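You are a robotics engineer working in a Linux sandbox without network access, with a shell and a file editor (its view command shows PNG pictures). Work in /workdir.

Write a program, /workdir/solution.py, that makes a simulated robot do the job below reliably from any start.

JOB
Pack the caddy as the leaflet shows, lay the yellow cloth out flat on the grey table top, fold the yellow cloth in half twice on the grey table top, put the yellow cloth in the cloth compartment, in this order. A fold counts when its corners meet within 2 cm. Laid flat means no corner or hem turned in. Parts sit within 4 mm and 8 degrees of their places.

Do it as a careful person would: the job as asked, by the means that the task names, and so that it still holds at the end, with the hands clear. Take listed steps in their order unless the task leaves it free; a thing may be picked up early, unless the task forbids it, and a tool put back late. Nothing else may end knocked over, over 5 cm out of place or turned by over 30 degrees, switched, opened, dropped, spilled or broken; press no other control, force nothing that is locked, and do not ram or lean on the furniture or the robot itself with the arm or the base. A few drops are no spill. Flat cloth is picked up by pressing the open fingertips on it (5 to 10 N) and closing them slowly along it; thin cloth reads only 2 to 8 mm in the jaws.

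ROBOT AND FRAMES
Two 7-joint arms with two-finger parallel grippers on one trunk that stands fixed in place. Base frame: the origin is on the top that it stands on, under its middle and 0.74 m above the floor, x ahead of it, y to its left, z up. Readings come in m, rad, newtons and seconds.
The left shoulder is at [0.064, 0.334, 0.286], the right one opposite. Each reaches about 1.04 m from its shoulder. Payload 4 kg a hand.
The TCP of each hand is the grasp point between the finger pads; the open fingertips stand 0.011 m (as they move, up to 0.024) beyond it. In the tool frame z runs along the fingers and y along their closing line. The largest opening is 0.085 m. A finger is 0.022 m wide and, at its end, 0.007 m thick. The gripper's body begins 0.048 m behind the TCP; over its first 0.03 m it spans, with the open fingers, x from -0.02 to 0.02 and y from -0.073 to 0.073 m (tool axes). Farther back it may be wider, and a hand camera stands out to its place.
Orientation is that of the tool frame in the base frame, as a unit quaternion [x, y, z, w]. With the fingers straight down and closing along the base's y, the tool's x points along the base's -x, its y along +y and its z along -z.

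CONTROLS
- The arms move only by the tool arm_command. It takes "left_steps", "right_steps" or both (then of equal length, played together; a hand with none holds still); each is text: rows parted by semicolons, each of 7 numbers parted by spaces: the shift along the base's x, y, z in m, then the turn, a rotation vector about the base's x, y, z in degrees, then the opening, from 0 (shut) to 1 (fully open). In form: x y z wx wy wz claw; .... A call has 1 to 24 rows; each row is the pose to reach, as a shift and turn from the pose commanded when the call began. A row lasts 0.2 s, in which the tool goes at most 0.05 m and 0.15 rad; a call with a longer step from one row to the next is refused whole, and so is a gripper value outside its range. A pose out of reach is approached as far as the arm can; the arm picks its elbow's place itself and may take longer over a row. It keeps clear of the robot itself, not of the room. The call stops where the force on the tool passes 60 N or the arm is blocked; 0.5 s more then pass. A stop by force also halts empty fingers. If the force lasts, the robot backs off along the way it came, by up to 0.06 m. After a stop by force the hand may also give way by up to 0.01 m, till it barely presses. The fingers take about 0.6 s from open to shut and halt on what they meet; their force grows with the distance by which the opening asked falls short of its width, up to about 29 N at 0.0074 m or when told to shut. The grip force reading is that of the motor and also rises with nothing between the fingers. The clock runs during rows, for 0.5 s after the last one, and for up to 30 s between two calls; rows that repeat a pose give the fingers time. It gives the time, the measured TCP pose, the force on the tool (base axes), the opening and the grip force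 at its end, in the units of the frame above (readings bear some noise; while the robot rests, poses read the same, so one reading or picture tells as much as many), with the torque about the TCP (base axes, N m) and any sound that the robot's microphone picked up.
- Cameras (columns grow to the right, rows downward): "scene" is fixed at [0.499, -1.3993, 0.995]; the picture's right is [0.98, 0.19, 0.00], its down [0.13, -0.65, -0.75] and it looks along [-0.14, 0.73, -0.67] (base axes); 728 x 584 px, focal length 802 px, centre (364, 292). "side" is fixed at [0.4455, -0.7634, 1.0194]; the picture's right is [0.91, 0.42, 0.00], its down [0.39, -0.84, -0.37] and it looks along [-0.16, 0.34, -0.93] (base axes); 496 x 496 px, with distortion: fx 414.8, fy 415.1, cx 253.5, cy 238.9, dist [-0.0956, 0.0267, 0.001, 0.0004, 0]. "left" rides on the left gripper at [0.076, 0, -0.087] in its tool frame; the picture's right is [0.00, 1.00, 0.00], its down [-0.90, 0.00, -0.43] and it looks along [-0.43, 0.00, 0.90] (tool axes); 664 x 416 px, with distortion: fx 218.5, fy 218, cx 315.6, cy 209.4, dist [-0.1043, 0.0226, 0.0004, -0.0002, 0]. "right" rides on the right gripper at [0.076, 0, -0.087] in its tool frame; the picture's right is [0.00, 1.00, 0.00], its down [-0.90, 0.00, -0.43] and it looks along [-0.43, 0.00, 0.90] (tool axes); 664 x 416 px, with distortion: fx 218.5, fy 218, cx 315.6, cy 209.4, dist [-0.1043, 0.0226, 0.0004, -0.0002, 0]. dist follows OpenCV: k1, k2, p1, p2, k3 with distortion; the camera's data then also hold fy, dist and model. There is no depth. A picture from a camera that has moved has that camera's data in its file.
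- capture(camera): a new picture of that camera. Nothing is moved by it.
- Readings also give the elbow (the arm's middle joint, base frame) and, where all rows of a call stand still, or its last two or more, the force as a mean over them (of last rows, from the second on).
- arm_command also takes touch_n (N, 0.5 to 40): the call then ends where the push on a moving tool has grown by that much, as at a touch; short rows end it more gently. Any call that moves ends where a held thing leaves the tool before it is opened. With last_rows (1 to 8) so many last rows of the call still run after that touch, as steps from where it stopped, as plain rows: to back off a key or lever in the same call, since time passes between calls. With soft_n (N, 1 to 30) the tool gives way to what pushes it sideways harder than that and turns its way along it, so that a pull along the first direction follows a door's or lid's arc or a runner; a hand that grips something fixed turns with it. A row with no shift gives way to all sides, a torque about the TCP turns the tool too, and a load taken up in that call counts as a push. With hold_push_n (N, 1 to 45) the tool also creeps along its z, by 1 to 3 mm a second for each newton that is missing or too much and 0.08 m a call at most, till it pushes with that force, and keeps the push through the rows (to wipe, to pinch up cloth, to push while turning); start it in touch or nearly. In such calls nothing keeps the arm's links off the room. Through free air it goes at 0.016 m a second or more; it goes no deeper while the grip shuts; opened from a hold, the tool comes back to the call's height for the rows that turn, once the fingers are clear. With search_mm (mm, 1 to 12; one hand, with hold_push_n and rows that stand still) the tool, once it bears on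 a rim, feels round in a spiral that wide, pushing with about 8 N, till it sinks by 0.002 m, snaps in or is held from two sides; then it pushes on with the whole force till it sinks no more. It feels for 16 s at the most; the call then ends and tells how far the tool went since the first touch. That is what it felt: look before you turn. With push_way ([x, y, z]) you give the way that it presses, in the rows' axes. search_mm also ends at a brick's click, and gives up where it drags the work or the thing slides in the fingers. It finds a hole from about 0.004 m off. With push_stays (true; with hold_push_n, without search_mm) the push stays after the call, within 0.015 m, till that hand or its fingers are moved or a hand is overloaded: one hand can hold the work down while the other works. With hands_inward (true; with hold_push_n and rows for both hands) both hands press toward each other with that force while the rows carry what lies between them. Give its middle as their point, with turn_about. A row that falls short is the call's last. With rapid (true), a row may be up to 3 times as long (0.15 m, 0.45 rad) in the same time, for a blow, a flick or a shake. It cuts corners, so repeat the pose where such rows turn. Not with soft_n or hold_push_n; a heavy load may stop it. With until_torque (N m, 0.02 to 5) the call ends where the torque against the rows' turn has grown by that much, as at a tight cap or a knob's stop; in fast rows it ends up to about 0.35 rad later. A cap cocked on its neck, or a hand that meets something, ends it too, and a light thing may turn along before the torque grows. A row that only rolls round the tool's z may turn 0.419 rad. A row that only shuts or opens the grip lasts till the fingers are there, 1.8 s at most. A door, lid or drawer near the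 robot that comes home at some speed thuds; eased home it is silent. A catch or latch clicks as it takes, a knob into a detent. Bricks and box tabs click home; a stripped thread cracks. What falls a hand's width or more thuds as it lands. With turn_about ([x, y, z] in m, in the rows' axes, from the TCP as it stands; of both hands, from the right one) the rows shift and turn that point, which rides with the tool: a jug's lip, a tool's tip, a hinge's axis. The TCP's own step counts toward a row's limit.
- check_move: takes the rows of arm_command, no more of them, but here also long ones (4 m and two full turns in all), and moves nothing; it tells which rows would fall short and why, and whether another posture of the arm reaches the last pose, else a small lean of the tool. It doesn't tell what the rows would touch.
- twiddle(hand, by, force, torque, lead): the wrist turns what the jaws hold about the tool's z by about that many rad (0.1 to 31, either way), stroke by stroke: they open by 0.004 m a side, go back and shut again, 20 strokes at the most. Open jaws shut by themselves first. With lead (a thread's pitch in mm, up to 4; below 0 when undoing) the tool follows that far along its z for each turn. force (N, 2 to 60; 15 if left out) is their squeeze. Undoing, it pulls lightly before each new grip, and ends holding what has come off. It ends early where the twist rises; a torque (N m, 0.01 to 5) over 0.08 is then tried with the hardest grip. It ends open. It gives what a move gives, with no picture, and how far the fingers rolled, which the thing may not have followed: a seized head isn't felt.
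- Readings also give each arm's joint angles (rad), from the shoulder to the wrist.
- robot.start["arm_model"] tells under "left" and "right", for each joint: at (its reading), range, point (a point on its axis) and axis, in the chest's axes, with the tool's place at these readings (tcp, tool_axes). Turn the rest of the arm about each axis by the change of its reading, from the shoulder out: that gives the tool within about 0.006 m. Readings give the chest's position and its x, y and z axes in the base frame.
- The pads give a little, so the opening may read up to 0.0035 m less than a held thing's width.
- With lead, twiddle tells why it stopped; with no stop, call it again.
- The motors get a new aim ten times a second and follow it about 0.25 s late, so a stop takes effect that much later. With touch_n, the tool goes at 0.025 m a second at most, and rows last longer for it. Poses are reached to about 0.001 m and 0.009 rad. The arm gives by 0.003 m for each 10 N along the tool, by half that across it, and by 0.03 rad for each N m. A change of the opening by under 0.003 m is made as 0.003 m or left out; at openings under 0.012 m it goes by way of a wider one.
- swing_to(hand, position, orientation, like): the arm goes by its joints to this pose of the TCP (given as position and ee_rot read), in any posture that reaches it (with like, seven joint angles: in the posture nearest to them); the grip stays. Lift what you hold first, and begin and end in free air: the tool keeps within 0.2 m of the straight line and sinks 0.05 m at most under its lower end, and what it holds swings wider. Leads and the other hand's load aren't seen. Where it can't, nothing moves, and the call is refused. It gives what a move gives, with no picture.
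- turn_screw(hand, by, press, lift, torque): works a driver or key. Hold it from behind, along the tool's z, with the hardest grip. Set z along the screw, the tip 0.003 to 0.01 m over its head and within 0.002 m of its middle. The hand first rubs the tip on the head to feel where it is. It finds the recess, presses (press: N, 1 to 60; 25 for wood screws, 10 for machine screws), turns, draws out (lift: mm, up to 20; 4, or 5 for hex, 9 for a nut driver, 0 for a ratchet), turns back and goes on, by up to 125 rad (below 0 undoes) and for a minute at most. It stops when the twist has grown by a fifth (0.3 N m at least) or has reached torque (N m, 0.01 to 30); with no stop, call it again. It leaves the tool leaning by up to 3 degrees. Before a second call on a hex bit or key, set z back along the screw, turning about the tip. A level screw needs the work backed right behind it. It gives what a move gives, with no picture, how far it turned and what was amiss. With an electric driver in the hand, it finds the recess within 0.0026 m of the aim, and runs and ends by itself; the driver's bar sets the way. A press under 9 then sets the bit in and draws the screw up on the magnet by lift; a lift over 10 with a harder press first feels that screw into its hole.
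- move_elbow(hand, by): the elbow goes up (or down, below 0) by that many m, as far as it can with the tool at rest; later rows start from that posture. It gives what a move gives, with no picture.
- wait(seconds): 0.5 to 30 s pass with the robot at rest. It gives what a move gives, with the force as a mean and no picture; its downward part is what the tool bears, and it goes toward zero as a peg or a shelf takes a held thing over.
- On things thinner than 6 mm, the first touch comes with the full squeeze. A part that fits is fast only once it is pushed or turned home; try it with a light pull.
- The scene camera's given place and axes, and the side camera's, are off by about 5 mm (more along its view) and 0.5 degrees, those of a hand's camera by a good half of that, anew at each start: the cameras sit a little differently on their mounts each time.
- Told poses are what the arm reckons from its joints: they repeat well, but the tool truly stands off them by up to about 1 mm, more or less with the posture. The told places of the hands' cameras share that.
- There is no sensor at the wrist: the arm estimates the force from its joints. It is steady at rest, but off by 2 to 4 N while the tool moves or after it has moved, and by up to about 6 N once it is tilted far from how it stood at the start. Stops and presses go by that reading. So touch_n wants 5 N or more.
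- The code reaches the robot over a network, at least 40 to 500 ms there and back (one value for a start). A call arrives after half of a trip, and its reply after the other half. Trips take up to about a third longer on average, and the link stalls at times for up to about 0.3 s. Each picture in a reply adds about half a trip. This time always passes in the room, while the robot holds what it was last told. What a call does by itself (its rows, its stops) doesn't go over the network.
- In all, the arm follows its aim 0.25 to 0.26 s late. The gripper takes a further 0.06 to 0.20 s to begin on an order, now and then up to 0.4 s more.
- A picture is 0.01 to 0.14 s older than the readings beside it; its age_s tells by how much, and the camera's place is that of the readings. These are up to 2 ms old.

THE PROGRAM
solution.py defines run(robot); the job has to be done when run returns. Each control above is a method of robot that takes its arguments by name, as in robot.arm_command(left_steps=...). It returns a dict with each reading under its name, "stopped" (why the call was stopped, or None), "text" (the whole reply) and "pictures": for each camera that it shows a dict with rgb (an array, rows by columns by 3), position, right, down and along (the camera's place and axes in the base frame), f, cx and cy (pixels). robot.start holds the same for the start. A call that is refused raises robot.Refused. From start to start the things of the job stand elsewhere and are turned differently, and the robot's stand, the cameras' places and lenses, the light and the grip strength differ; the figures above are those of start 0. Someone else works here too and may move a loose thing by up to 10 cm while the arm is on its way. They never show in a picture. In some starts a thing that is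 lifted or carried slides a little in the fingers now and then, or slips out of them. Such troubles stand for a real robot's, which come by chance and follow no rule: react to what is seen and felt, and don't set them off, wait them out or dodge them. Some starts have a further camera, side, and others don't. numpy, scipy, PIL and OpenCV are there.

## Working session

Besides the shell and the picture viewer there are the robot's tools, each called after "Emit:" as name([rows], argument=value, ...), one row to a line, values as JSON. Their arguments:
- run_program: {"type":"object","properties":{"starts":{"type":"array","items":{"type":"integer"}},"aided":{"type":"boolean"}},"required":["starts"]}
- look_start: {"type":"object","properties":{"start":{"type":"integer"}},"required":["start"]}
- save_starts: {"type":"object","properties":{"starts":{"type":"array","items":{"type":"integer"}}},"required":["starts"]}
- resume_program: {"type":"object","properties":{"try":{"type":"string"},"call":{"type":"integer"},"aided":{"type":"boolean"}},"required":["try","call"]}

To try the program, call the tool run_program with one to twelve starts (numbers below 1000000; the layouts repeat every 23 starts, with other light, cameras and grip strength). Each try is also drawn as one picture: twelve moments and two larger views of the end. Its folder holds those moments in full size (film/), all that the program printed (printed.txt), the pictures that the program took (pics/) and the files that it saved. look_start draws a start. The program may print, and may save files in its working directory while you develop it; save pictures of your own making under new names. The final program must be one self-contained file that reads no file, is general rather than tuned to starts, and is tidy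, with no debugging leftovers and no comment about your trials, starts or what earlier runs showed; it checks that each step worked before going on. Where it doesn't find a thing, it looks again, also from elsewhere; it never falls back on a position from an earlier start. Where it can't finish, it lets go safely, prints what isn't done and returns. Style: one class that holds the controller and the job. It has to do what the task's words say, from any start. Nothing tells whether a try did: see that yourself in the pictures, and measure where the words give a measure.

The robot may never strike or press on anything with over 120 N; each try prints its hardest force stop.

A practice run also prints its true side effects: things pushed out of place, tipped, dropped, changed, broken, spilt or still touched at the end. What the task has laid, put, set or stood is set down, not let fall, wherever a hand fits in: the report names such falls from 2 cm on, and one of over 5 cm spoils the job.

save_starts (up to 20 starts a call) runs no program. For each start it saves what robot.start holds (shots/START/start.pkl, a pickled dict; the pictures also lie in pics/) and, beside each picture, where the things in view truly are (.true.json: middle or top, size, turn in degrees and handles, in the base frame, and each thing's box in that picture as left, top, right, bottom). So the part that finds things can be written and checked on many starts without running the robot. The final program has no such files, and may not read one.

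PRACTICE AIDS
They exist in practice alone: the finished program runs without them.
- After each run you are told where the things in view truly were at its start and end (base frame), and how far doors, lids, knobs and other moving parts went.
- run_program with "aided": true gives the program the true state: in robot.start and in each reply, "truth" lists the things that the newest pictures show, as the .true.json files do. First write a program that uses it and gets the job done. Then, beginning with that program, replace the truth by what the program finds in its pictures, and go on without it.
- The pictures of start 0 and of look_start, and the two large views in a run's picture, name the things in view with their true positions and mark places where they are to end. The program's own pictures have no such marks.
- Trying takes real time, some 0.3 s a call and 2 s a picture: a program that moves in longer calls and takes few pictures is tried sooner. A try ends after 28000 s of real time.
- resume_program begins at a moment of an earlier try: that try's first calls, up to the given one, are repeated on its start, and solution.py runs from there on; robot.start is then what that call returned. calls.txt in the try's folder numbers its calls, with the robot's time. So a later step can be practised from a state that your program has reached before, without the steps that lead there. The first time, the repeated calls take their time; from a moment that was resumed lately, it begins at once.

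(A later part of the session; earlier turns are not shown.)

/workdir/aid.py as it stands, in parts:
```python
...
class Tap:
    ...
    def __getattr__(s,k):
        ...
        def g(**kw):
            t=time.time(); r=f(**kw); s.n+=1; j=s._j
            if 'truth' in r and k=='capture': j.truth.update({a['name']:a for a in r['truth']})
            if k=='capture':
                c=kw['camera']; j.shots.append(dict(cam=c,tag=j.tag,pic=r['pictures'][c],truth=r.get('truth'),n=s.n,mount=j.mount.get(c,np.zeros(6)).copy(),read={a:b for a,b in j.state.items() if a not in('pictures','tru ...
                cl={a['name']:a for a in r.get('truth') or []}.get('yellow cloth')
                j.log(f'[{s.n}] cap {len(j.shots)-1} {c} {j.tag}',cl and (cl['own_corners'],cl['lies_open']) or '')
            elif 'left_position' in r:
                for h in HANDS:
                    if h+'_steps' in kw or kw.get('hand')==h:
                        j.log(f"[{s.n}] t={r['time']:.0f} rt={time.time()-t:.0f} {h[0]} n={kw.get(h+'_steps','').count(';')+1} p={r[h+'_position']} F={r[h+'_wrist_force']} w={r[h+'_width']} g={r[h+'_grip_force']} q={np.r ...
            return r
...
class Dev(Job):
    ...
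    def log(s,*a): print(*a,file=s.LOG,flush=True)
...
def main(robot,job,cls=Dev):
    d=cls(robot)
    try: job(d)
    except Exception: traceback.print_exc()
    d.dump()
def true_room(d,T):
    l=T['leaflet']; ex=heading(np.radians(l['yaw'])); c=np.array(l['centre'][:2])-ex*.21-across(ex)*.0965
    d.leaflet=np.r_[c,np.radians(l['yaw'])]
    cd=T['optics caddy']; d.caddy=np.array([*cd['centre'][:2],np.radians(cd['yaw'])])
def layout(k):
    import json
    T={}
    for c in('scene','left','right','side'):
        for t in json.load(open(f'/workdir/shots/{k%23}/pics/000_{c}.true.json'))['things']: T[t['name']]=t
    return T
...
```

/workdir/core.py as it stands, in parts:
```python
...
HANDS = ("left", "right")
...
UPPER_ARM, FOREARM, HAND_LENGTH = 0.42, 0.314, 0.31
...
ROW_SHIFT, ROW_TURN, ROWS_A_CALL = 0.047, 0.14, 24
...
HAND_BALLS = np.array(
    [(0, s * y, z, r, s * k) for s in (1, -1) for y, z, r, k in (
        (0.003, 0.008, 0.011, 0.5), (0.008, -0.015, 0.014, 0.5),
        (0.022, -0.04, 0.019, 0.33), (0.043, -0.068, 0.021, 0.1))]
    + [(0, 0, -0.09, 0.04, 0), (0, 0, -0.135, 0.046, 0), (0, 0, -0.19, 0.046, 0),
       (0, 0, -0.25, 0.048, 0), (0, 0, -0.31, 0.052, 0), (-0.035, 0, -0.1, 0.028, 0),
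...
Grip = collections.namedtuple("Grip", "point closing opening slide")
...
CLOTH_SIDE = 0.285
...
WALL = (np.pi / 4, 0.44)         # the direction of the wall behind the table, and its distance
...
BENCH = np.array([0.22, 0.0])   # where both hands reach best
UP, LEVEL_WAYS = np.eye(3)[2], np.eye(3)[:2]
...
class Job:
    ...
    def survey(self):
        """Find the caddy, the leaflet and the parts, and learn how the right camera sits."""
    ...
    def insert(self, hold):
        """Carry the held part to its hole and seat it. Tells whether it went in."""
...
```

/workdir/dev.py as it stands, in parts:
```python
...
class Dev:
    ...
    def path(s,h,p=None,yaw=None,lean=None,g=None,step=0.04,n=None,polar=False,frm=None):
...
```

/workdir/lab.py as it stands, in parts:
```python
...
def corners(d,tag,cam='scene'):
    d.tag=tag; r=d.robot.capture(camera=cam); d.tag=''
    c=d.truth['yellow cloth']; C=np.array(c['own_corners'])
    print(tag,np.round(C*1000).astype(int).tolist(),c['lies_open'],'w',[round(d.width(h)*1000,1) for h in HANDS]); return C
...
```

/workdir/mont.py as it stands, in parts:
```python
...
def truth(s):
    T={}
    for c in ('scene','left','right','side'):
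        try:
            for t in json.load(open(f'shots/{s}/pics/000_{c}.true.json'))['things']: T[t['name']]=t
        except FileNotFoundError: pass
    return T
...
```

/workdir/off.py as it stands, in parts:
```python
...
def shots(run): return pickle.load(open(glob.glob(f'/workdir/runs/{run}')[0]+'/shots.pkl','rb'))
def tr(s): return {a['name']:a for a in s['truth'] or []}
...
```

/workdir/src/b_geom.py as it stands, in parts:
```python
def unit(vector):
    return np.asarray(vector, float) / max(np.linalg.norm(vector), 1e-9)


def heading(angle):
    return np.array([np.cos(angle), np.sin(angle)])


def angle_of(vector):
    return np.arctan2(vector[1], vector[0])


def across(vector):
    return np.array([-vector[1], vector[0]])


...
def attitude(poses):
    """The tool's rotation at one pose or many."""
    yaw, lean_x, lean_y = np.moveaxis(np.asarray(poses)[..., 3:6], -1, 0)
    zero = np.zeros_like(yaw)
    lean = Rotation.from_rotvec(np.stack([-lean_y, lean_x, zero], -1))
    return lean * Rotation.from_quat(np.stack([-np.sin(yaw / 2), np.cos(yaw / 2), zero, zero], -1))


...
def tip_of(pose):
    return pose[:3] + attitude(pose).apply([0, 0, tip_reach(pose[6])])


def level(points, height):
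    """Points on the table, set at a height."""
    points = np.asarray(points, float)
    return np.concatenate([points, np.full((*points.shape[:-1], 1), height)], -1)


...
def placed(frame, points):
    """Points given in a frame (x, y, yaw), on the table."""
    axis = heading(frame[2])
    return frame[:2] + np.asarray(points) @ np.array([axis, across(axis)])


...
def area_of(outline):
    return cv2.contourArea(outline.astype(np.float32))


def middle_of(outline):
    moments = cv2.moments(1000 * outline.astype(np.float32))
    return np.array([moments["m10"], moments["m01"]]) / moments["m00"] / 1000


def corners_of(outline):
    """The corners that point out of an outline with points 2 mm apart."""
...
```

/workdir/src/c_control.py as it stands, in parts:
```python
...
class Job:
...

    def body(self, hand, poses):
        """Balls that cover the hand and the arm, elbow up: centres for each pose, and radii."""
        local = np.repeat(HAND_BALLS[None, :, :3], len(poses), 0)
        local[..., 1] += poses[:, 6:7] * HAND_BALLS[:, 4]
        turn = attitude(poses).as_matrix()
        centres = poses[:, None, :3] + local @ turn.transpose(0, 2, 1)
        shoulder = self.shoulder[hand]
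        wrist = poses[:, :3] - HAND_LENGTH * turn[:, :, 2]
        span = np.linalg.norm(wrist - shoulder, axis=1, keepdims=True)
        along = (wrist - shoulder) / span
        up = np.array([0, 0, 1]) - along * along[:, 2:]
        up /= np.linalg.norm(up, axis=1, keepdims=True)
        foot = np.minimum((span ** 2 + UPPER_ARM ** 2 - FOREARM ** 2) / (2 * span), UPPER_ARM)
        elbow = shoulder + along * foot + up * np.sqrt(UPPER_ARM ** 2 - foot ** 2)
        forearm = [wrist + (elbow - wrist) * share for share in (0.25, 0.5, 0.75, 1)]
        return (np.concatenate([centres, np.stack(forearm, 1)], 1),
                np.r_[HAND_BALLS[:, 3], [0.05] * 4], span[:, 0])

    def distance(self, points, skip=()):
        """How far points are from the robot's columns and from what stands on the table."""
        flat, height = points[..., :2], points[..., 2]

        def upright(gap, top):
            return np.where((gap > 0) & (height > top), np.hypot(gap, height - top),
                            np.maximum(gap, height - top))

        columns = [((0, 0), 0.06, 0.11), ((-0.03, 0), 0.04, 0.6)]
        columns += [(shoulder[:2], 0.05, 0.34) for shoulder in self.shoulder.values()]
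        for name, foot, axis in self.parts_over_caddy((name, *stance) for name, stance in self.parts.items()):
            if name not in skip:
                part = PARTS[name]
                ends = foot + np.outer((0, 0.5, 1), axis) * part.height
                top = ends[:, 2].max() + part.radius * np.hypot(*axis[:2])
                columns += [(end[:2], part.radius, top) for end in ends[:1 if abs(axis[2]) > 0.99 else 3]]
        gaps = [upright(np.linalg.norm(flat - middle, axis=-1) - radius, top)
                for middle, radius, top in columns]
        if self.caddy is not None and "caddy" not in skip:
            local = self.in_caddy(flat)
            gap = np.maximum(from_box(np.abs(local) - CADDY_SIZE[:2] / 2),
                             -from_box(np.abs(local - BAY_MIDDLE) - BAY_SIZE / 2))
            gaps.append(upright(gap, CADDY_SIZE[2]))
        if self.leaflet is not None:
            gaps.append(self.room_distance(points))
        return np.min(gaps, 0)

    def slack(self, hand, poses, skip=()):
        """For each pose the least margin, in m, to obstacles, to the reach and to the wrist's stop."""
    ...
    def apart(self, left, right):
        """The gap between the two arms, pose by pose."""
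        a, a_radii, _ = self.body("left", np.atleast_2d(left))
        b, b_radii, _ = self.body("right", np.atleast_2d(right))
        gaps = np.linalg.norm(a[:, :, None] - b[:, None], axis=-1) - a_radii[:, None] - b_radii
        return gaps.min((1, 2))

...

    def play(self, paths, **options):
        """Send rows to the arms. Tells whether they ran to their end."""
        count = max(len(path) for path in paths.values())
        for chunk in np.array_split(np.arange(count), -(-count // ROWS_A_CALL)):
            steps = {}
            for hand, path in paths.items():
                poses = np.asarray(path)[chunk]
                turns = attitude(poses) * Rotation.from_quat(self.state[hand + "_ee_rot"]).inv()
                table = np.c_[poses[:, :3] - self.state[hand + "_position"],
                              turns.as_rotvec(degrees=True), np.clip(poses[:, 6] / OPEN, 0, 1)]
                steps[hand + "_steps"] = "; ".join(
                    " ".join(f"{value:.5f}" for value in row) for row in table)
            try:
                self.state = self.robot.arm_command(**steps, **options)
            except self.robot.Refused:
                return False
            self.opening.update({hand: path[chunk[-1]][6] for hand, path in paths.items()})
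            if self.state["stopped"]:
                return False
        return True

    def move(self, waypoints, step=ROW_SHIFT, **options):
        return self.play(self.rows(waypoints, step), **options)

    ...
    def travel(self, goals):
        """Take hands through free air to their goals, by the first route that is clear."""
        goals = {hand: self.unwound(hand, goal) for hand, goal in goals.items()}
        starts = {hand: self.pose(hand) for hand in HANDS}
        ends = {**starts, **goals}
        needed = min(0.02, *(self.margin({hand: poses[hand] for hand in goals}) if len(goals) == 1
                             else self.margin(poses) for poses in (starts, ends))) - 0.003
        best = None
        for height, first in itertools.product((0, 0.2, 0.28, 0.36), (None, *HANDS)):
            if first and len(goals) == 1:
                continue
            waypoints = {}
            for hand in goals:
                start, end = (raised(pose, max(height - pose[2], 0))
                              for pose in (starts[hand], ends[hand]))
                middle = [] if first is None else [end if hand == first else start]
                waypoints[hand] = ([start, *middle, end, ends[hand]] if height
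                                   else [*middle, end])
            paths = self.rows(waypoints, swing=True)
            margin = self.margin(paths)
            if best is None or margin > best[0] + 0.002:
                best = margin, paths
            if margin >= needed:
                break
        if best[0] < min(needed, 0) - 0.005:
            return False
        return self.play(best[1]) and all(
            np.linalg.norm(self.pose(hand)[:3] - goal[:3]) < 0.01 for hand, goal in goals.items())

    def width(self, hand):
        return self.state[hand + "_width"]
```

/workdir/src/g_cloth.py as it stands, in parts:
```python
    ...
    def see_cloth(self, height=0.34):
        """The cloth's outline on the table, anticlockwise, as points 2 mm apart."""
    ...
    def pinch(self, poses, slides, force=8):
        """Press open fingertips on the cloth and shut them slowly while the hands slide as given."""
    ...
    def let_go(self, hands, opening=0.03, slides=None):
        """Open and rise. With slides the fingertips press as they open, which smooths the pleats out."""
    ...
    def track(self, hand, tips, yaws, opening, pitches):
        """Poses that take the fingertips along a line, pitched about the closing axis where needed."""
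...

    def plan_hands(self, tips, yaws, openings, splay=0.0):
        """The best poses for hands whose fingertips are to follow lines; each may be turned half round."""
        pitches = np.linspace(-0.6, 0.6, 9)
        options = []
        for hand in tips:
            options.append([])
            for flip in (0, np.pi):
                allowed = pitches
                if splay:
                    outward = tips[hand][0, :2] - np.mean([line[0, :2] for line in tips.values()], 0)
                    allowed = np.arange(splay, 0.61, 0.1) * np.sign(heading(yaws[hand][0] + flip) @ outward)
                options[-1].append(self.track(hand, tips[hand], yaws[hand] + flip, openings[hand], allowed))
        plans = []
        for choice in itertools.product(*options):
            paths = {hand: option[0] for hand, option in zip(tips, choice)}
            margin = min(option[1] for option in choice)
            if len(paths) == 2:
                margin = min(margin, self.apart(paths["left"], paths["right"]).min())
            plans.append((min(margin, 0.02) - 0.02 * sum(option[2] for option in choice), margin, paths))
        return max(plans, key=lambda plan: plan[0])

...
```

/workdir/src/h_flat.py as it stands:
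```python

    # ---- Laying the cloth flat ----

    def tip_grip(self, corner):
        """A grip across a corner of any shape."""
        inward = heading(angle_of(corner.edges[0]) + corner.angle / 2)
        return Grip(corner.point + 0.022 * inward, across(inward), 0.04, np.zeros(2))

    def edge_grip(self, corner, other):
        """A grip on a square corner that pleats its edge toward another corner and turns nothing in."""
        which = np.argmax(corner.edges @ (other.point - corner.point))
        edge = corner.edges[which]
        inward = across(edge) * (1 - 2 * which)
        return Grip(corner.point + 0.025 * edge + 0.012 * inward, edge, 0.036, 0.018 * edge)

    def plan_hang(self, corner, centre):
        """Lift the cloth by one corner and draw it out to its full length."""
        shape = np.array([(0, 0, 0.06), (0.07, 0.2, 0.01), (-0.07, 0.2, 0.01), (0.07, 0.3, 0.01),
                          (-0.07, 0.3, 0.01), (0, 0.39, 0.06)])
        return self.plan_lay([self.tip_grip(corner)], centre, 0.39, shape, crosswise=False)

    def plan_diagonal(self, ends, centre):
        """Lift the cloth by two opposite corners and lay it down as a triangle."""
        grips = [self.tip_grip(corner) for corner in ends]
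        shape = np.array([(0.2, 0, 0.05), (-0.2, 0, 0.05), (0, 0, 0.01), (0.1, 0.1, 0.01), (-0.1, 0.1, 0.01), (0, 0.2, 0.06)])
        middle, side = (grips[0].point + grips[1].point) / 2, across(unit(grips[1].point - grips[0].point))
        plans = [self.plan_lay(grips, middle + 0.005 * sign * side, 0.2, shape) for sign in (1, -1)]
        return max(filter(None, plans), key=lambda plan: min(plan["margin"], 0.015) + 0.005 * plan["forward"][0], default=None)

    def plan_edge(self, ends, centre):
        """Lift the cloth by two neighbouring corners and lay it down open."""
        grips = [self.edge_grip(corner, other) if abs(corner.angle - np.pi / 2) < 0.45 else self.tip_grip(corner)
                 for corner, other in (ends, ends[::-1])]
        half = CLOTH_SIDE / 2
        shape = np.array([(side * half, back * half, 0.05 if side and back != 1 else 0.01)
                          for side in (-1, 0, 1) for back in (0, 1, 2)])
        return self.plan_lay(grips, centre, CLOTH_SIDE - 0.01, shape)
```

```bash
cd /workdir && python3 - <<'EOF'
import re
p='src/c_control.py'; s=open(p).read()
old=s[s.index('    def body(self, hand, poses):'):s.index('    def distance(self')]
new='''    def elbows(self, hand, wrists, swivel=0.0):
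        """Where the elbow is for each place of the wrist, when swung by an angle from its highest."""
        shoulder = self.shoulder[hand]
        span = np.linalg.norm(wrists - shoulder, axis=-1, keepdims=True)
        along = (wrists - shoulder) / span
        side = np.cross(UP, along)
        side /= np.linalg.norm(side, axis=-1, keepdims=True)
        foot = np.minimum((span ** 2 + UPPER_ARM ** 2 - FOREARM ** 2) / (2 * span), UPPER_ARM)
        outward = np.cross(along, side) * np.cos(swivel) + side * np.sin(swivel)
        return shoulder + along * foot + outward * np.sqrt(UPPER_ARM ** 2 - foot ** 2)

    def swivel(self, hand):
        """The angle by which the elbow is swung to the left now."""
        angles = np.radians(np.arange(-90, 91))
        places = self.elbows(hand, wrist_of(self.pose(hand)), angles[:, None])
        return angles[np.linalg.norm(places - self.state[hand + "_elbow"], axis=1).argmin()]

    def body(self, hand, poses):
        """Balls that cover the hand and the arm, elbow up: centres for each pose, radii, and the arm's span."""
        local = np.repeat(HAND_BALLS[None, :, :3], len(poses), 0)
        local[..., 1] += poses[:, 6:7] * HAND_BALLS[:, 4]
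        centres = poses[:, None, :3] + local @ attitude(poses).as_matrix().transpose(0, 2, 1)
        wrist = wrist_of(poses)
        elbow = self.elbows(hand, wrist)
        forearm = [wrist + (elbow - wrist) * share for share in (0.25, 0.5, 0.75, 1)]
        return (np.concatenate([centres, np.stack(forearm, 1)], 1), np.r_[HAND_BALLS[:, 3], 0.05, 0.05, 0.055, 0.065],
                np.linalg.norm(wrist - self.shoulder[hand], axis=1))

'''
s=s.replace(old,new)
old=s[s.index('    def play(self'):s.index('            steps = {}')]
new='''    def play(self, paths, **options):
        """Send rows to the arms. Tells whether they ran to their end."""
        done, count = 0, max(len(path) for path in paths.values())
        while done < count:
            chunk = np.array_split(np.arange(done, count), -((done - count) // ROWS_A_CALL))[0]
            if "left" in paths and not options:
                chunk = chunk[:self.keep_elbow_off_wall(np.asarray(paths["left"])[chunk])]
            done += len(chunk)
'''
s=s.replace(old,new)
s=s.replace('''    def move(self, waypoints''','''    def keep_elbow_off_wall(self, poses):
        """Raise the left elbow if it is about to swing near the wall. Tells how many poses it may follow."""
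        def clear():
            elbows = self.elbows("left", wrist_of(poses), self.swivel("left"))
            return np.r_[elbows[:, :2] @ heading(WALL[0]) < WALL[1] - 0.1, False].argmin()

        if clear() < min(len(poses), 3) and self.swivel("left") > 0.08:
            self.raise_elbow("left")
        return max(clear(), 3)

    def raise_elbow(self, hand):
        try:
            self.state = self.robot.move_elbow(hand=hand, by=0.2)
        except self.robot.Refused:
            pass

    def untwist(self, hand):
        """Bring an arm that has wound itself up back to its plain posture. The hand must be high and empty."""
        angles, pose = self.state[hand + "_joint angles"], self.pose(hand)
        if abs(angles[2]) < 0.5 or pose[2] < 0.33:
            return
        sense, bearing = (-1 if hand == "left" else 1), self.bearing(hand, pose)
        like = [sense * bearing, 0.1, 0, angles[3], 0, np.pi - 0.1 - angles[3], sense * (pose[3] - bearing - np.pi)]
        try:
            self.state = self.robot.swing_to(hand=hand, position=list(self.state[hand + "_position"]),
                                             orientation=list(self.state[hand + "_ee_rot"]),
                                             like=[float(angle) for angle in like])
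        except self.robot.Refused:
            self.raise_elbow(hand)

    def move(self, waypoints''')
s=s.replace('''        return self.play(best[1]) and all(
            np.linalg.norm(self.pose(hand)[:3] - goal[:3]) < 0.01 for hand, goal in goals.items())
''','''        played = self.play(best[1])
        for hand in goals:
            if hand == "left" or self.held is None:
                self.untwist(hand)
        return played and all(np.linalg.norm(self.pose(hand)[:3] - goal[:3]) < 0.01 for hand, goal in goals.items())
''')
open(p,'w').write(s)

p='src/b_geom.py'; s=open(p).read()
s=s.replace('''def level(points''','''def wrist_of(poses):
    return poses[..., :3] - attitude(poses).apply([0, 0, HAND_LENGTH])


def level(points''')
open(p,'w').write(s)

p='src/g_cloth.py'; s=open(p).read()
old=s[s.index('    def plan_hands(self'):]
new='''    def plan_hands(self, tips, yaws, openings, splay, flips):
        """The best poses for hands whose fingertips are to follow lines; each may be turned by the flips."""
        pitches = np.linspace(-0.6, 0.6, 9)
        options = []
        for hand in tips:
            options.append([])
            for flip in flips:
                allowed = pitches
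                if splay:
                    outward = tips[hand][0, :2] - np.mean([line[0, :2] for line in tips.values()], 0)
                    allowed = np.arange(splay, 0.61, 0.1) * np.sign(heading(yaws[hand][0] + flip) @ outward)
                options[-1].append(self.track(hand, tips[hand], yaws[hand] + flip, openings[hand], allowed))
        plans = []
        for choice in itertools.product(*options):
            paths = {hand: option[0] for hand, option in zip(tips, choice)}
            margin = min(option[1] for option in choice)
            if len(paths) == 2:
                margin = min(margin, self.apart(paths["left"], paths["right"]).min())
            plans.append((min(margin, 0.02) - 0.02 * sum(option[2] for option in choice), margin, paths))
        return max(plans, key=lambda plan: plan[0])

    def lay_lines(self, grips, centre, depth, place, turned, forward, floor=0.0, lifted=0.0):
        """Fingertip lines and yaws that lift cloth by grips and draw it down on the table.

        The grips' middle ends at the place, moving in the direction forward, after they have
        been turned about it. The cloth hangs by the depth below them.
        """
        held = {hand: grip.point + grip.slide for hand, grip in grips.items()}
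        middle = np.mean(list(held.values()), 0)
        top = max(depth + 0.04 + floor, lifted)
        start, halfway = place - forward * (depth + 0.01), place - forward * depth / 2
        keys = [] if lifted else [(middle, 0, 0.05), ((middle + centre) / 2, 0, top * 0.55), (centre, 0, top)]
        keys += [(centre + (halfway - centre) * share, turned * share, top)
                 for share in np.linspace(0, 1, 2 + int(abs(turned) / 0.2))[1:]]
        keys += [(start + forward * ahead, turned, floor + height) for ahead, height in (
            (0, depth + 0.04), (0.015, depth - 0.01), (0.4 * depth + 0.015, 0.6 * depth),
            (depth - 0.025, 0.03), (depth + 0.01, 0.003))]
        tips, yaws = {}, {}
        for hand, point in held.items():
            tips[hand] = np.array([[*grips[hand].point, lifted]] + [
                [*placed(np.r_[spot, turn], 0.99 * (point - middle)), height] for spot, turn, height in keys])
            yaws[hand] = angle_of(across(grips[hand].closing)) + np.array([0] + [key[1] for key in keys])
        return tips, yaws

    def plan_lay(self, grips, centre, shape, crosswise=True, splay=0.0, sequel=None, lifted=0.0):
        """Choose hands and a free place on the table for lifting the cloth by grips and laying it down.

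        The cloth comes to lie behind the grips, on the side where its centre is now. The shape lists
        points of the laid cloth, sideways and back from the grips, with the room each needs. If the
        cloth is lifted already, the grips are those of the left and the right hand.
        """
        points, depth = np.array([grip.point for grip in grips]), shape[:, 1].max()
        middle = points.mean(0)
        forward = unit(middle - centre)
        if len(grips) == 2:
            forward = across(unit(points[1] - points[0]))
            forward *= np.sign(forward @ (middle - centre))
        shifts = np.array(list(itertools.product(np.arange(-0.08, 0.1, 0.02), np.arange(-0.12, 0.15, 0.03))))
        candidates = []
        for angle in np.radians(np.arange(0, 360, 15)):
            ahead = heading(angle)
            turned = (angle - angle_of(forward) + np.pi) % (2 * np.pi) - np.pi
            places = BENCH + shifts + ahead * depth / 2
            outline = places[:, None] + shape[:, :1] * across(ahead) - shape[:, 1:2] * ahead
            room = np.min([self.distance(level(outline, height)) - need
                           for height, need in ((0.0, 0.01), (0.09, shape[:, 2]))], (0, 2))
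            worth = (np.minimum(room, 0.015) - 0.06 * np.linalg.norm(shifts, axis=1) - 0.002 * abs(turned)
                     - 0.012 * ahead[1 if crosswise else 0] ** 2)
            if not lifted or abs(turned) < 0.8:
                candidates += [(worth[k], places[k], ahead, turned) for k in np.argsort(-worth)[:4]]
        best = None
        for worth, place, ahead, turned in sorted(candidates, key=lambda item: -item[0])[:40]:
            if best and worth + 0.02 < best[0] + 0.003:
                break
            worth += sequel(place, ahead) if sequel else 0
            for hands in [HANDS] if lifted else itertools.permutations(HANDS, len(grips)):
                shared = dict(zip(hands, grips))
                tips, yaws = self.lay_lines(shared, centre, depth, place, turned, ahead, lifted=lifted)
                if len(hands) == 2 and min(tips["left"][:, 1] - tips["right"][:, 1]) < -0.06:
                    continue
                score, margin, paths = self.plan_hands(
                    tips, yaws, {hand: grip.opening for hand, grip in shared.items()}, splay,
                    (0,) if lifted else (0, np.pi))
                if best is None or worth + score > best[0]:
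                    best = worth + score, {"paths": paths, "grips": shared, "margin": margin,
                                           "place": place, "forward": ahead, "turned": turned}
        return best[1] if best and best[1]["margin"] > -0.003 else None

    def follow(self, plan, part, step):
        """Follow some of a plan's poses. A call ends early where the cloth leaves a hand; the rest still follows."""
        paths = {hand: path[part] for hand, path in plan["paths"].items()}
        if not self.move(paths, step):
            self.move({hand: path[-1] for hand, path in paths.items()}, step)
        return all(self.width(hand) > 0.0005 for hand in paths)

    def lift(self, plan):
        """Pinch at a plan's first poses and carry the cloth to above its place. Tells whether the grips hold."""
        return (self.pinch({hand: path[0] for hand, path in plan["paths"].items()},
                           {hand: grip.slide for hand, grip in plan["grips"].items()})
                and self.follow(plan, slice(1, -5), 0.03))

    def lay(self, plan, spread=False):
        """Draw lifted cloth down on a plan's place and let go. Tells whether the grips held."""
        self.follow(plan, -5, 0.03)
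        held = self.follow(plan, slice(-4, None), 0.022)
        self.cloth = (plan["place"] - plan["forward"] * 0.14)[None]
        slides = {hand: -placed(np.r_[0, 0, plan["turned"]], grip.slide) for hand, grip in plan["grips"].items()}
        self.let_go(list(plan["paths"]), 0.04, slides if spread and held else None)
        return held
'''
s=s.replace(old,new)
open(p,'w').write(s)

open('src/h_flat.py','w').write('''
    # ---- Laying the cloth flat ----

    def tip_grip(self, corner):
        """A grip across a corner of any shape."""
        inward = heading(angle_of(corner.edges[0]) + corner.angle / 2)
        return Grip(corner.point + 0.022 * inward, across(inward), 0.04, np.zeros(2))

    def corner_grip(self, corner, other):
        """A grip on a corner that, where it can, pleats the edge toward another corner and turns nothing in."""
        which = np.argmax(corner.edges @ (other.point - corner.point))
        edge = corner.edges[which]
        if abs(corner.angle - np.pi / 2) > 0.4 or edge @ unit(other.point - corner.point) < 0.9:
            return self.tip_grip(corner)
        inward = across(edge) * (1 - 2 * which)
        return Grip(corner.point + 0.025 * edge + 0.012 * inward, edge, 0.036, 0.018 * edge)

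    def hanging_shape(self, span):
        """The outline that the cloth is laid down in from grips so far apart, with the room each point needs."""
        if span == 0:
            return np.array([(0, 0, 0.06), (0.07, 0.2, 0.01), (-0.07, 0.2, 0.01), (0.07, 0.3, 0.01),
                             (-0.07, 0.3, 0.01), (0, 0.39, 0.06)])
        if span > 0.31:
            return np.array([(0.2, 0, 0.05), (-0.2, 0, 0.05), (0, 0, 0.01), (0.1, 0.1, 0.01),
                             (-0.1, 0.1, 0.01), (0, 0.2, 0.06)])
        return np.array([(side * CLOTH_SIDE / 2, back * (CLOTH_SIDE - 0.01) / 2, 0.05 if side and back != 1 else 0.01)
                         for side in (-1, 0, 1) for back in (0, 1, 2)])

    def plan_airing(self, corners, centre):
        """A plan to lift the cloth by one corner or two and to lay it down again."""
        if len(corners) == 1:
            return self.plan_lay([self.tip_grip(corners[0])], centre, self.hanging_shape(0), crosswise=False)
        grips = [self.corner_grip(*pair) for pair in (corners, corners[::-1])]
        line = grips[1].point - grips[0].point
        side = across(unit(line))
        aside = (centre - grips[0].point) @ side
        centres = [centre] if abs(aside) > 0.04 else [centre + (sign * 0.005 - aside) * side for sign in (1, -1)]
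        plans = [self.plan_lay(grips, spot, self.hanging_shape(np.linalg.norm(line))) for spot in centres]
        return max(filter(None, plans), key=lambda plan: min(plan["margin"], 0.015) + 0.005 * plan["forward"][0],
                   default=None)

    def stretch(self, plan):
        """Draw the hands apart till the cloth between them is taut, and plan anew how to lay it down."""
        poses = {hand: self.pose(hand) for hand in HANDS}
        line = (tip_of(poses["left"]) - tip_of(poses["right"]))[:2]
        ways = {hand: np.r_[sign * unit(line), np.zeros(5)] for hand, sign in zip(HANDS, (1, -1))}
        steps = np.arange(0.002, max(0.38 - np.linalg.norm(line), 0.006) / 2, 0.002)
        paths = {hand: poses[hand] + np.outer(steps, ways[hand]) for hand in HANDS}
        count = max(np.r_[np.minimum(*(self.slack(hand, paths[hand]) for hand in HANDS)) > 0, False].argmin(), 1)
        self.play({hand: path[:count] for hand, path in paths.items()}, touch_n=6)
        self.move({hand: self.pose(hand) - 0.004 * ways[hand] for hand in HANDS})
        tips = np.array([tip_of(self.pose(hand)) for hand in HANDS])
        grips = [Grip(tip[:2] - placed(np.r_[0, 0, plan["turned"]], plan["grips"][hand].slide),
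                      -across(heading(self.pose(hand)[3])), 0.0, placed(np.r_[0, 0, plan["turned"]], plan["grips"][hand].slide))
                 for hand, tip in zip(HANDS, tips)]
        self.span = np.linalg.norm(tips[0] - tips[1])
        return self.plan_lay(grips, tips[:, :2].mean(0) - 0.01 * plan["forward"], self.hanging_shape(self.span),
                             lifted=tips[:, 2].mean()) or plan

    def air(self, plan):
        """Lift the cloth, stretch it if both hands hold it, and lay it down. Tells whether the grips held."""
        if not self.lift(plan):
            if max(self.width(hand) for hand in plan["paths"]) > 0.008 or self.pose(next(iter(plan["paths"])))[2] < 0.06:
                self.let_go(list(plan["paths"]), 0.04)
                return False
        elif len(plan["paths"]) == 2:
            plan = self.stretch(plan)
        return self.lay(plan, spread=True)
''')
p='aid.py'; s=open(p).read()
s=s.replace('''j.log(f"[{s.n}] t=''','''j.log(f"[{s.n}] {k[:5] if k!='arm_command' else ''} t=''').replace('''.tolist()} {str(r['stopped']''','''.tolist()} ev={(r[h+'_elbow'][0]+r[h+'_elbow'][1])*.707:.2f} {str(r['stopped']''')
open(p,'w').write(s)
EOF
cat > solution.py <<'EOF'
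import sys; sys.path.insert(0,'/workdir')
from lab import *
def see(d,tag):
    d.tag=tag; o=d.see_cloth(); d.tag=''; d.shots[-1]['outline']=o
    K=corners_of(o); print(f"{tag} t{d.state['time']:.0f} a{area_of(o)/.285**2:.2f}",end=' ')
    return o,K,middle_of(o)
def choose(d,o,K,c,C,last):
    T=[]
    for i,p in enumerate(C):
        k=min(K,key=lambda k:np.linalg.norm(k.point-p[:2])); e=np.linalg.norm(k.point-p[:2])
        if e<.022: T.append((i,k,1-e/.03-.3*(i in last)-.3*(p[2]>.005)-.3*abs(k.angle-1.57)))
    opts=[(2+a[2]+b[2]-1.5*((a[0]-b[0])%2==0),(a,b)) for a,b in itertools.combinations(T,2) if np.linalg.norm(a[1].point-b[1].point)>.11]
    opts+=[(a[2]-1,(a,)) for a in T]+[(np.linalg.norm(k.point-c)-5,((-1,k),)) for k in K]
    for _,pick in sorted(opts,key=lambda x:-x[0]):
        plan=d.plan_airing([a[1] for a in pick],c)
        if plan: return plan,[a[0] for a in pick]
def job(d):
    d.survey(); last=[]
    for i in range(7):
        o,K,c=see(d,f'S{i}')
        if area_of(o)/.285**2>.95 or i==6: break
        plan,last=choose(d,o,K,c,np.array(d.truth['yellow cloth']['own_corners']),last)
        d.shots[-1]['grips']=list(plan['grips'].values()); d.span=0
        r=d.air(plan); print(last,f"span {d.span:.3f} fwd{np.degrees(angle_of(plan['forward'])):.0f}",'' if r else 'FAIL',end=' | ')
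def run(robot): main(robot,job)
EOF
python3 build.py && cat > t12.py <<'EOF'
from off import *
from aid import true_room
import solution as X
for st in (0,2,5,9):
  j=job(st); true_room(j,layout(st))
  for s in shots(f'034_start{st}'):
    if 'outline' in s:
        o=s['outline']; t=time.time(); j.state=s['read']
        plan,last=X.choose(j,o,corners_of(o),middle_of(o),np.array(tr(s)['yellow cloth']['own_corners']),[])
        print(st,s['tag'],last,list(plan['paths']),'%.3f'%plan['margin'],plan['forward'],'%.1fs'%(time.time()-t),np.degrees([j.swivel(h) for h in HANDS]))
        if len(last)==2:
            class R:
                class Refused(Exception): pass
                def arm_command(s,**k):
                    st=dict(j.state)
                    for h in HANDS:
                        if h+'_steps' in k:
                            r=np.array(k[h+'_steps'].split(';')[-1].split(),float); st[h+'_position']=list(st[h+'_position']+r[:3]); st[h+'_ee_rot']=list((Rotation.from_rotvec(r[3:6],degrees=True)*Rotation.from_quat(st[h+'_ee_rot'])).as_quat()); st[h+'_width']=max(r[6]*.085,.002)
                            st[h+'_elbow']=j.elbows(h,np.array(st[h+'_position'])-Rotation.from_quat(st[h+'_ee_rot']).apply([0,0,.31]))
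                    st['stopped']=None; return st
                def swing_to(s,**k): return j.state
                move_elbow=swing_to
            j.robot=R(); print('   ',j.lift(plan),end=' '); p2=j.stretch(plan); print(p2 is plan,'%.3f %.3f'%(j.span,p2['margin']),p2['forward'],j.lay(p2,True),j.pose('left'),j.pose('right'))
EOF
python3 t12.py
```

```text
0 S0 [2] ['left'] 0.045 [-0. -1.] 0.0s [ 2. 44.]
0 S1 [2] ['left'] 0.072 [-0. -1.] 0.0s [ 2. 11.]
0 S1 [0] ['right'] 0.065 [0. 1.] 0.0s [2. 4.]
0 S1 [0, 2] ['left', 'right'] 0.027 [1. 0.] 0.2s [ 3. 22.]
    True False 0.369 0.029 [1. 0.] True [ 0.34    0.1525  0.1467  1.5669  0.     -0.      0.04  ] [ 0.3401 -0.209   0.1481  4.6839  0.0043  0.1499  0.04  ]
0 S2 [2, 3] ['right', 'left'] 0.020 [-1.  0.] 0.0s [ 1. 49.]
    True False 0.369 0.017 [-1.  0.] True [ 0.1328  0.196   0.1492  2.7866  0.4219 -0.1564  0.04  ] [ 0.1288 -0.1741  0.1492  4.1293  0.2478  0.3756  0.04  ]
0 S3 [1, 2] ['left', 'right'] 0.021 [1. 0.] 0.0s [ 2. 34.]
    True False 0.371 0.018 [1. 0.] True [ 0.3385  0.1722  0.1481  2.9284 -0.1466  0.0317  0.04  ] [ 0.3439 -0.2167  0.1481  5.3347  0.0874 -0.1219  0.04  ]
0 S4 [1, 2] ['left', 'right'] 0.026 [1. 0.] 0.0s [ 1. 36.]
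    True False 0.369 0.022 [ 0.9659 -0.2588] True [ 0.386   0.1391  0.1481  2.8095 -0.1418  0.0489  0.04  ] [ 0.2922 -0.2518  0.1489  6.0391  0.2911 -0.0725  0.04  ]
2 S0 [2] ['left'] 0.027 [-0. -1.] 0.7s [ 0. 54.]
2 S1 [2] ['left'] 0.032 [-0. -1.] 0.7s [  1. -26.]
2 S1 [2] ['left'] 0.039 [-0. -1.] 0.0s [ 0. -3.]
2 S1 [3] ['left'] 0.072 [-0. -1.] 0.0s [ 1. 42.]
2 S2 [0, 3] ['left', 'right'] 0.023 [1. 0.] 0.4s [-1. 14.]
    True False 0.371 0.027 [1. 0.] True [ 0.342   0.1538  0.1468  2.0366 -0.     -0.      0.04  ] [ 0.3455 -0.2305  0.1481  3.3704  0.1461  0.034   0.04  ]
2 S3 [3] ['left'] 0.033 [-0. -1.] 1.4s [  0. -33.]
2 S4 [2, 3] ['right', 'left'] 0.015 [1. 0.] 0.1s [  0. -30.]
    True False 0.370 0.023 [1. 0.] True [ 0.34    0.1531  0.1467  0.7952 -0.      0.      0.04  ] [ 0.3428 -0.2153  0.1481  2.4827  0.1186 -0.0918  0.04  ]
5 S0 [3] ['left'] 0.023 [-0. -1.] 1.1s [ 2. 51.]
5 S1 [3] ['left'] 0.023 [-0. -1.] 1.1s [30. 54.]
5 S1 [-1] ['right'] 0.024 [0. 1.] 0.0s [-2. 47.]
5 S1 [1] ['left'] 0.072 [-0. -1.] 0.0s [-2. 49.]
5 S2 [0] ['right'] 0.021 [0. 1.] 0.0s [-5. 55.]
5 S3 [0] ['right'] 0.020 [0. 1.] 0.0s [-5. 49.]
5 S4 [0, 1] ['left', 'right'] 0.021 [-0.2588 -0.9659] 0.2s [22.  1.]
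    False False 0.336 0.012 [-0.9659  0.2588] True [0.1598 0.1379 0.1492 3.7055 0.3803 0.2405 0.04  ] [ 0.0789 -0.1346  0.1489  4.5576  0.0462  0.2964  0.04  ]
9 S0 [0, 2] ['left', 'right'] 0.008 [1. 0.] 1.9s [ 2. 33.]
    False False 0.377 0.025 [1. 0.] True [ 0.3424  0.1561  0.1468  2.1172  0.     -0.      0.04  ] [ 0.3437 -0.2302  0.1481  4.345   0.0539  0.14    0.04  ]
9 S1 [0, 3] ['left', 'right'] 0.004 [1. 0.] 0.4s [  2. -23.]
    True False 0.370 0.023 [1. 0.] True [ 0.3362  0.1709  0.1481  3.1686 -0.1499 -0.004   0.04  ] [ 0.3432 -0.2122  0.1481  3.3623  0.1464  0.0328  0.04  ]
9 S1 [0] ['right'] 0.063 [0. 1.] 0.0s [ 2. -1.]
9 S1 [0, 2] ['left', 'right'] 0.029 [1. 0.] 0.0s [ 2. 49.]
    True False 0.369 0.025 [1. 0.] True [ 0.3368  0.1527  0.1467  1.1338  0.     -0.      0.04  ] [ 0.34   -0.2308  0.1481  2.773   0.1399 -0.054   0.04  ]
9 S2 [0, 3] ['left', 'right'] 0.022 [-0.866  0.5  ] 0.1s [ 1. 55.]
    True False 0.370 0.018 [-0.9659  0.2588] True [ 0.1924  0.1922  0.1492  4.6824 -0.0135 -0.4498  0.04  ] [ 0.1067 -0.1693  0.1488  3.1015  0.5995 -0.0241  0.04  ]
9 S3 [2, 3] ['right', 'left'] 0.019 [-0.2588 -0.9659] 0.4s [  2. -14.]
    True True 0.308 0.019 [-0.2588 -0.9659] True [ 0.1298 -0.1309  0.1488  4.6395  0.0437  0.5984  0.04  ] [ 0.2605 -0.1768  0.1481  2.0434 -0.0683  0.1336  0.04  ]
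```

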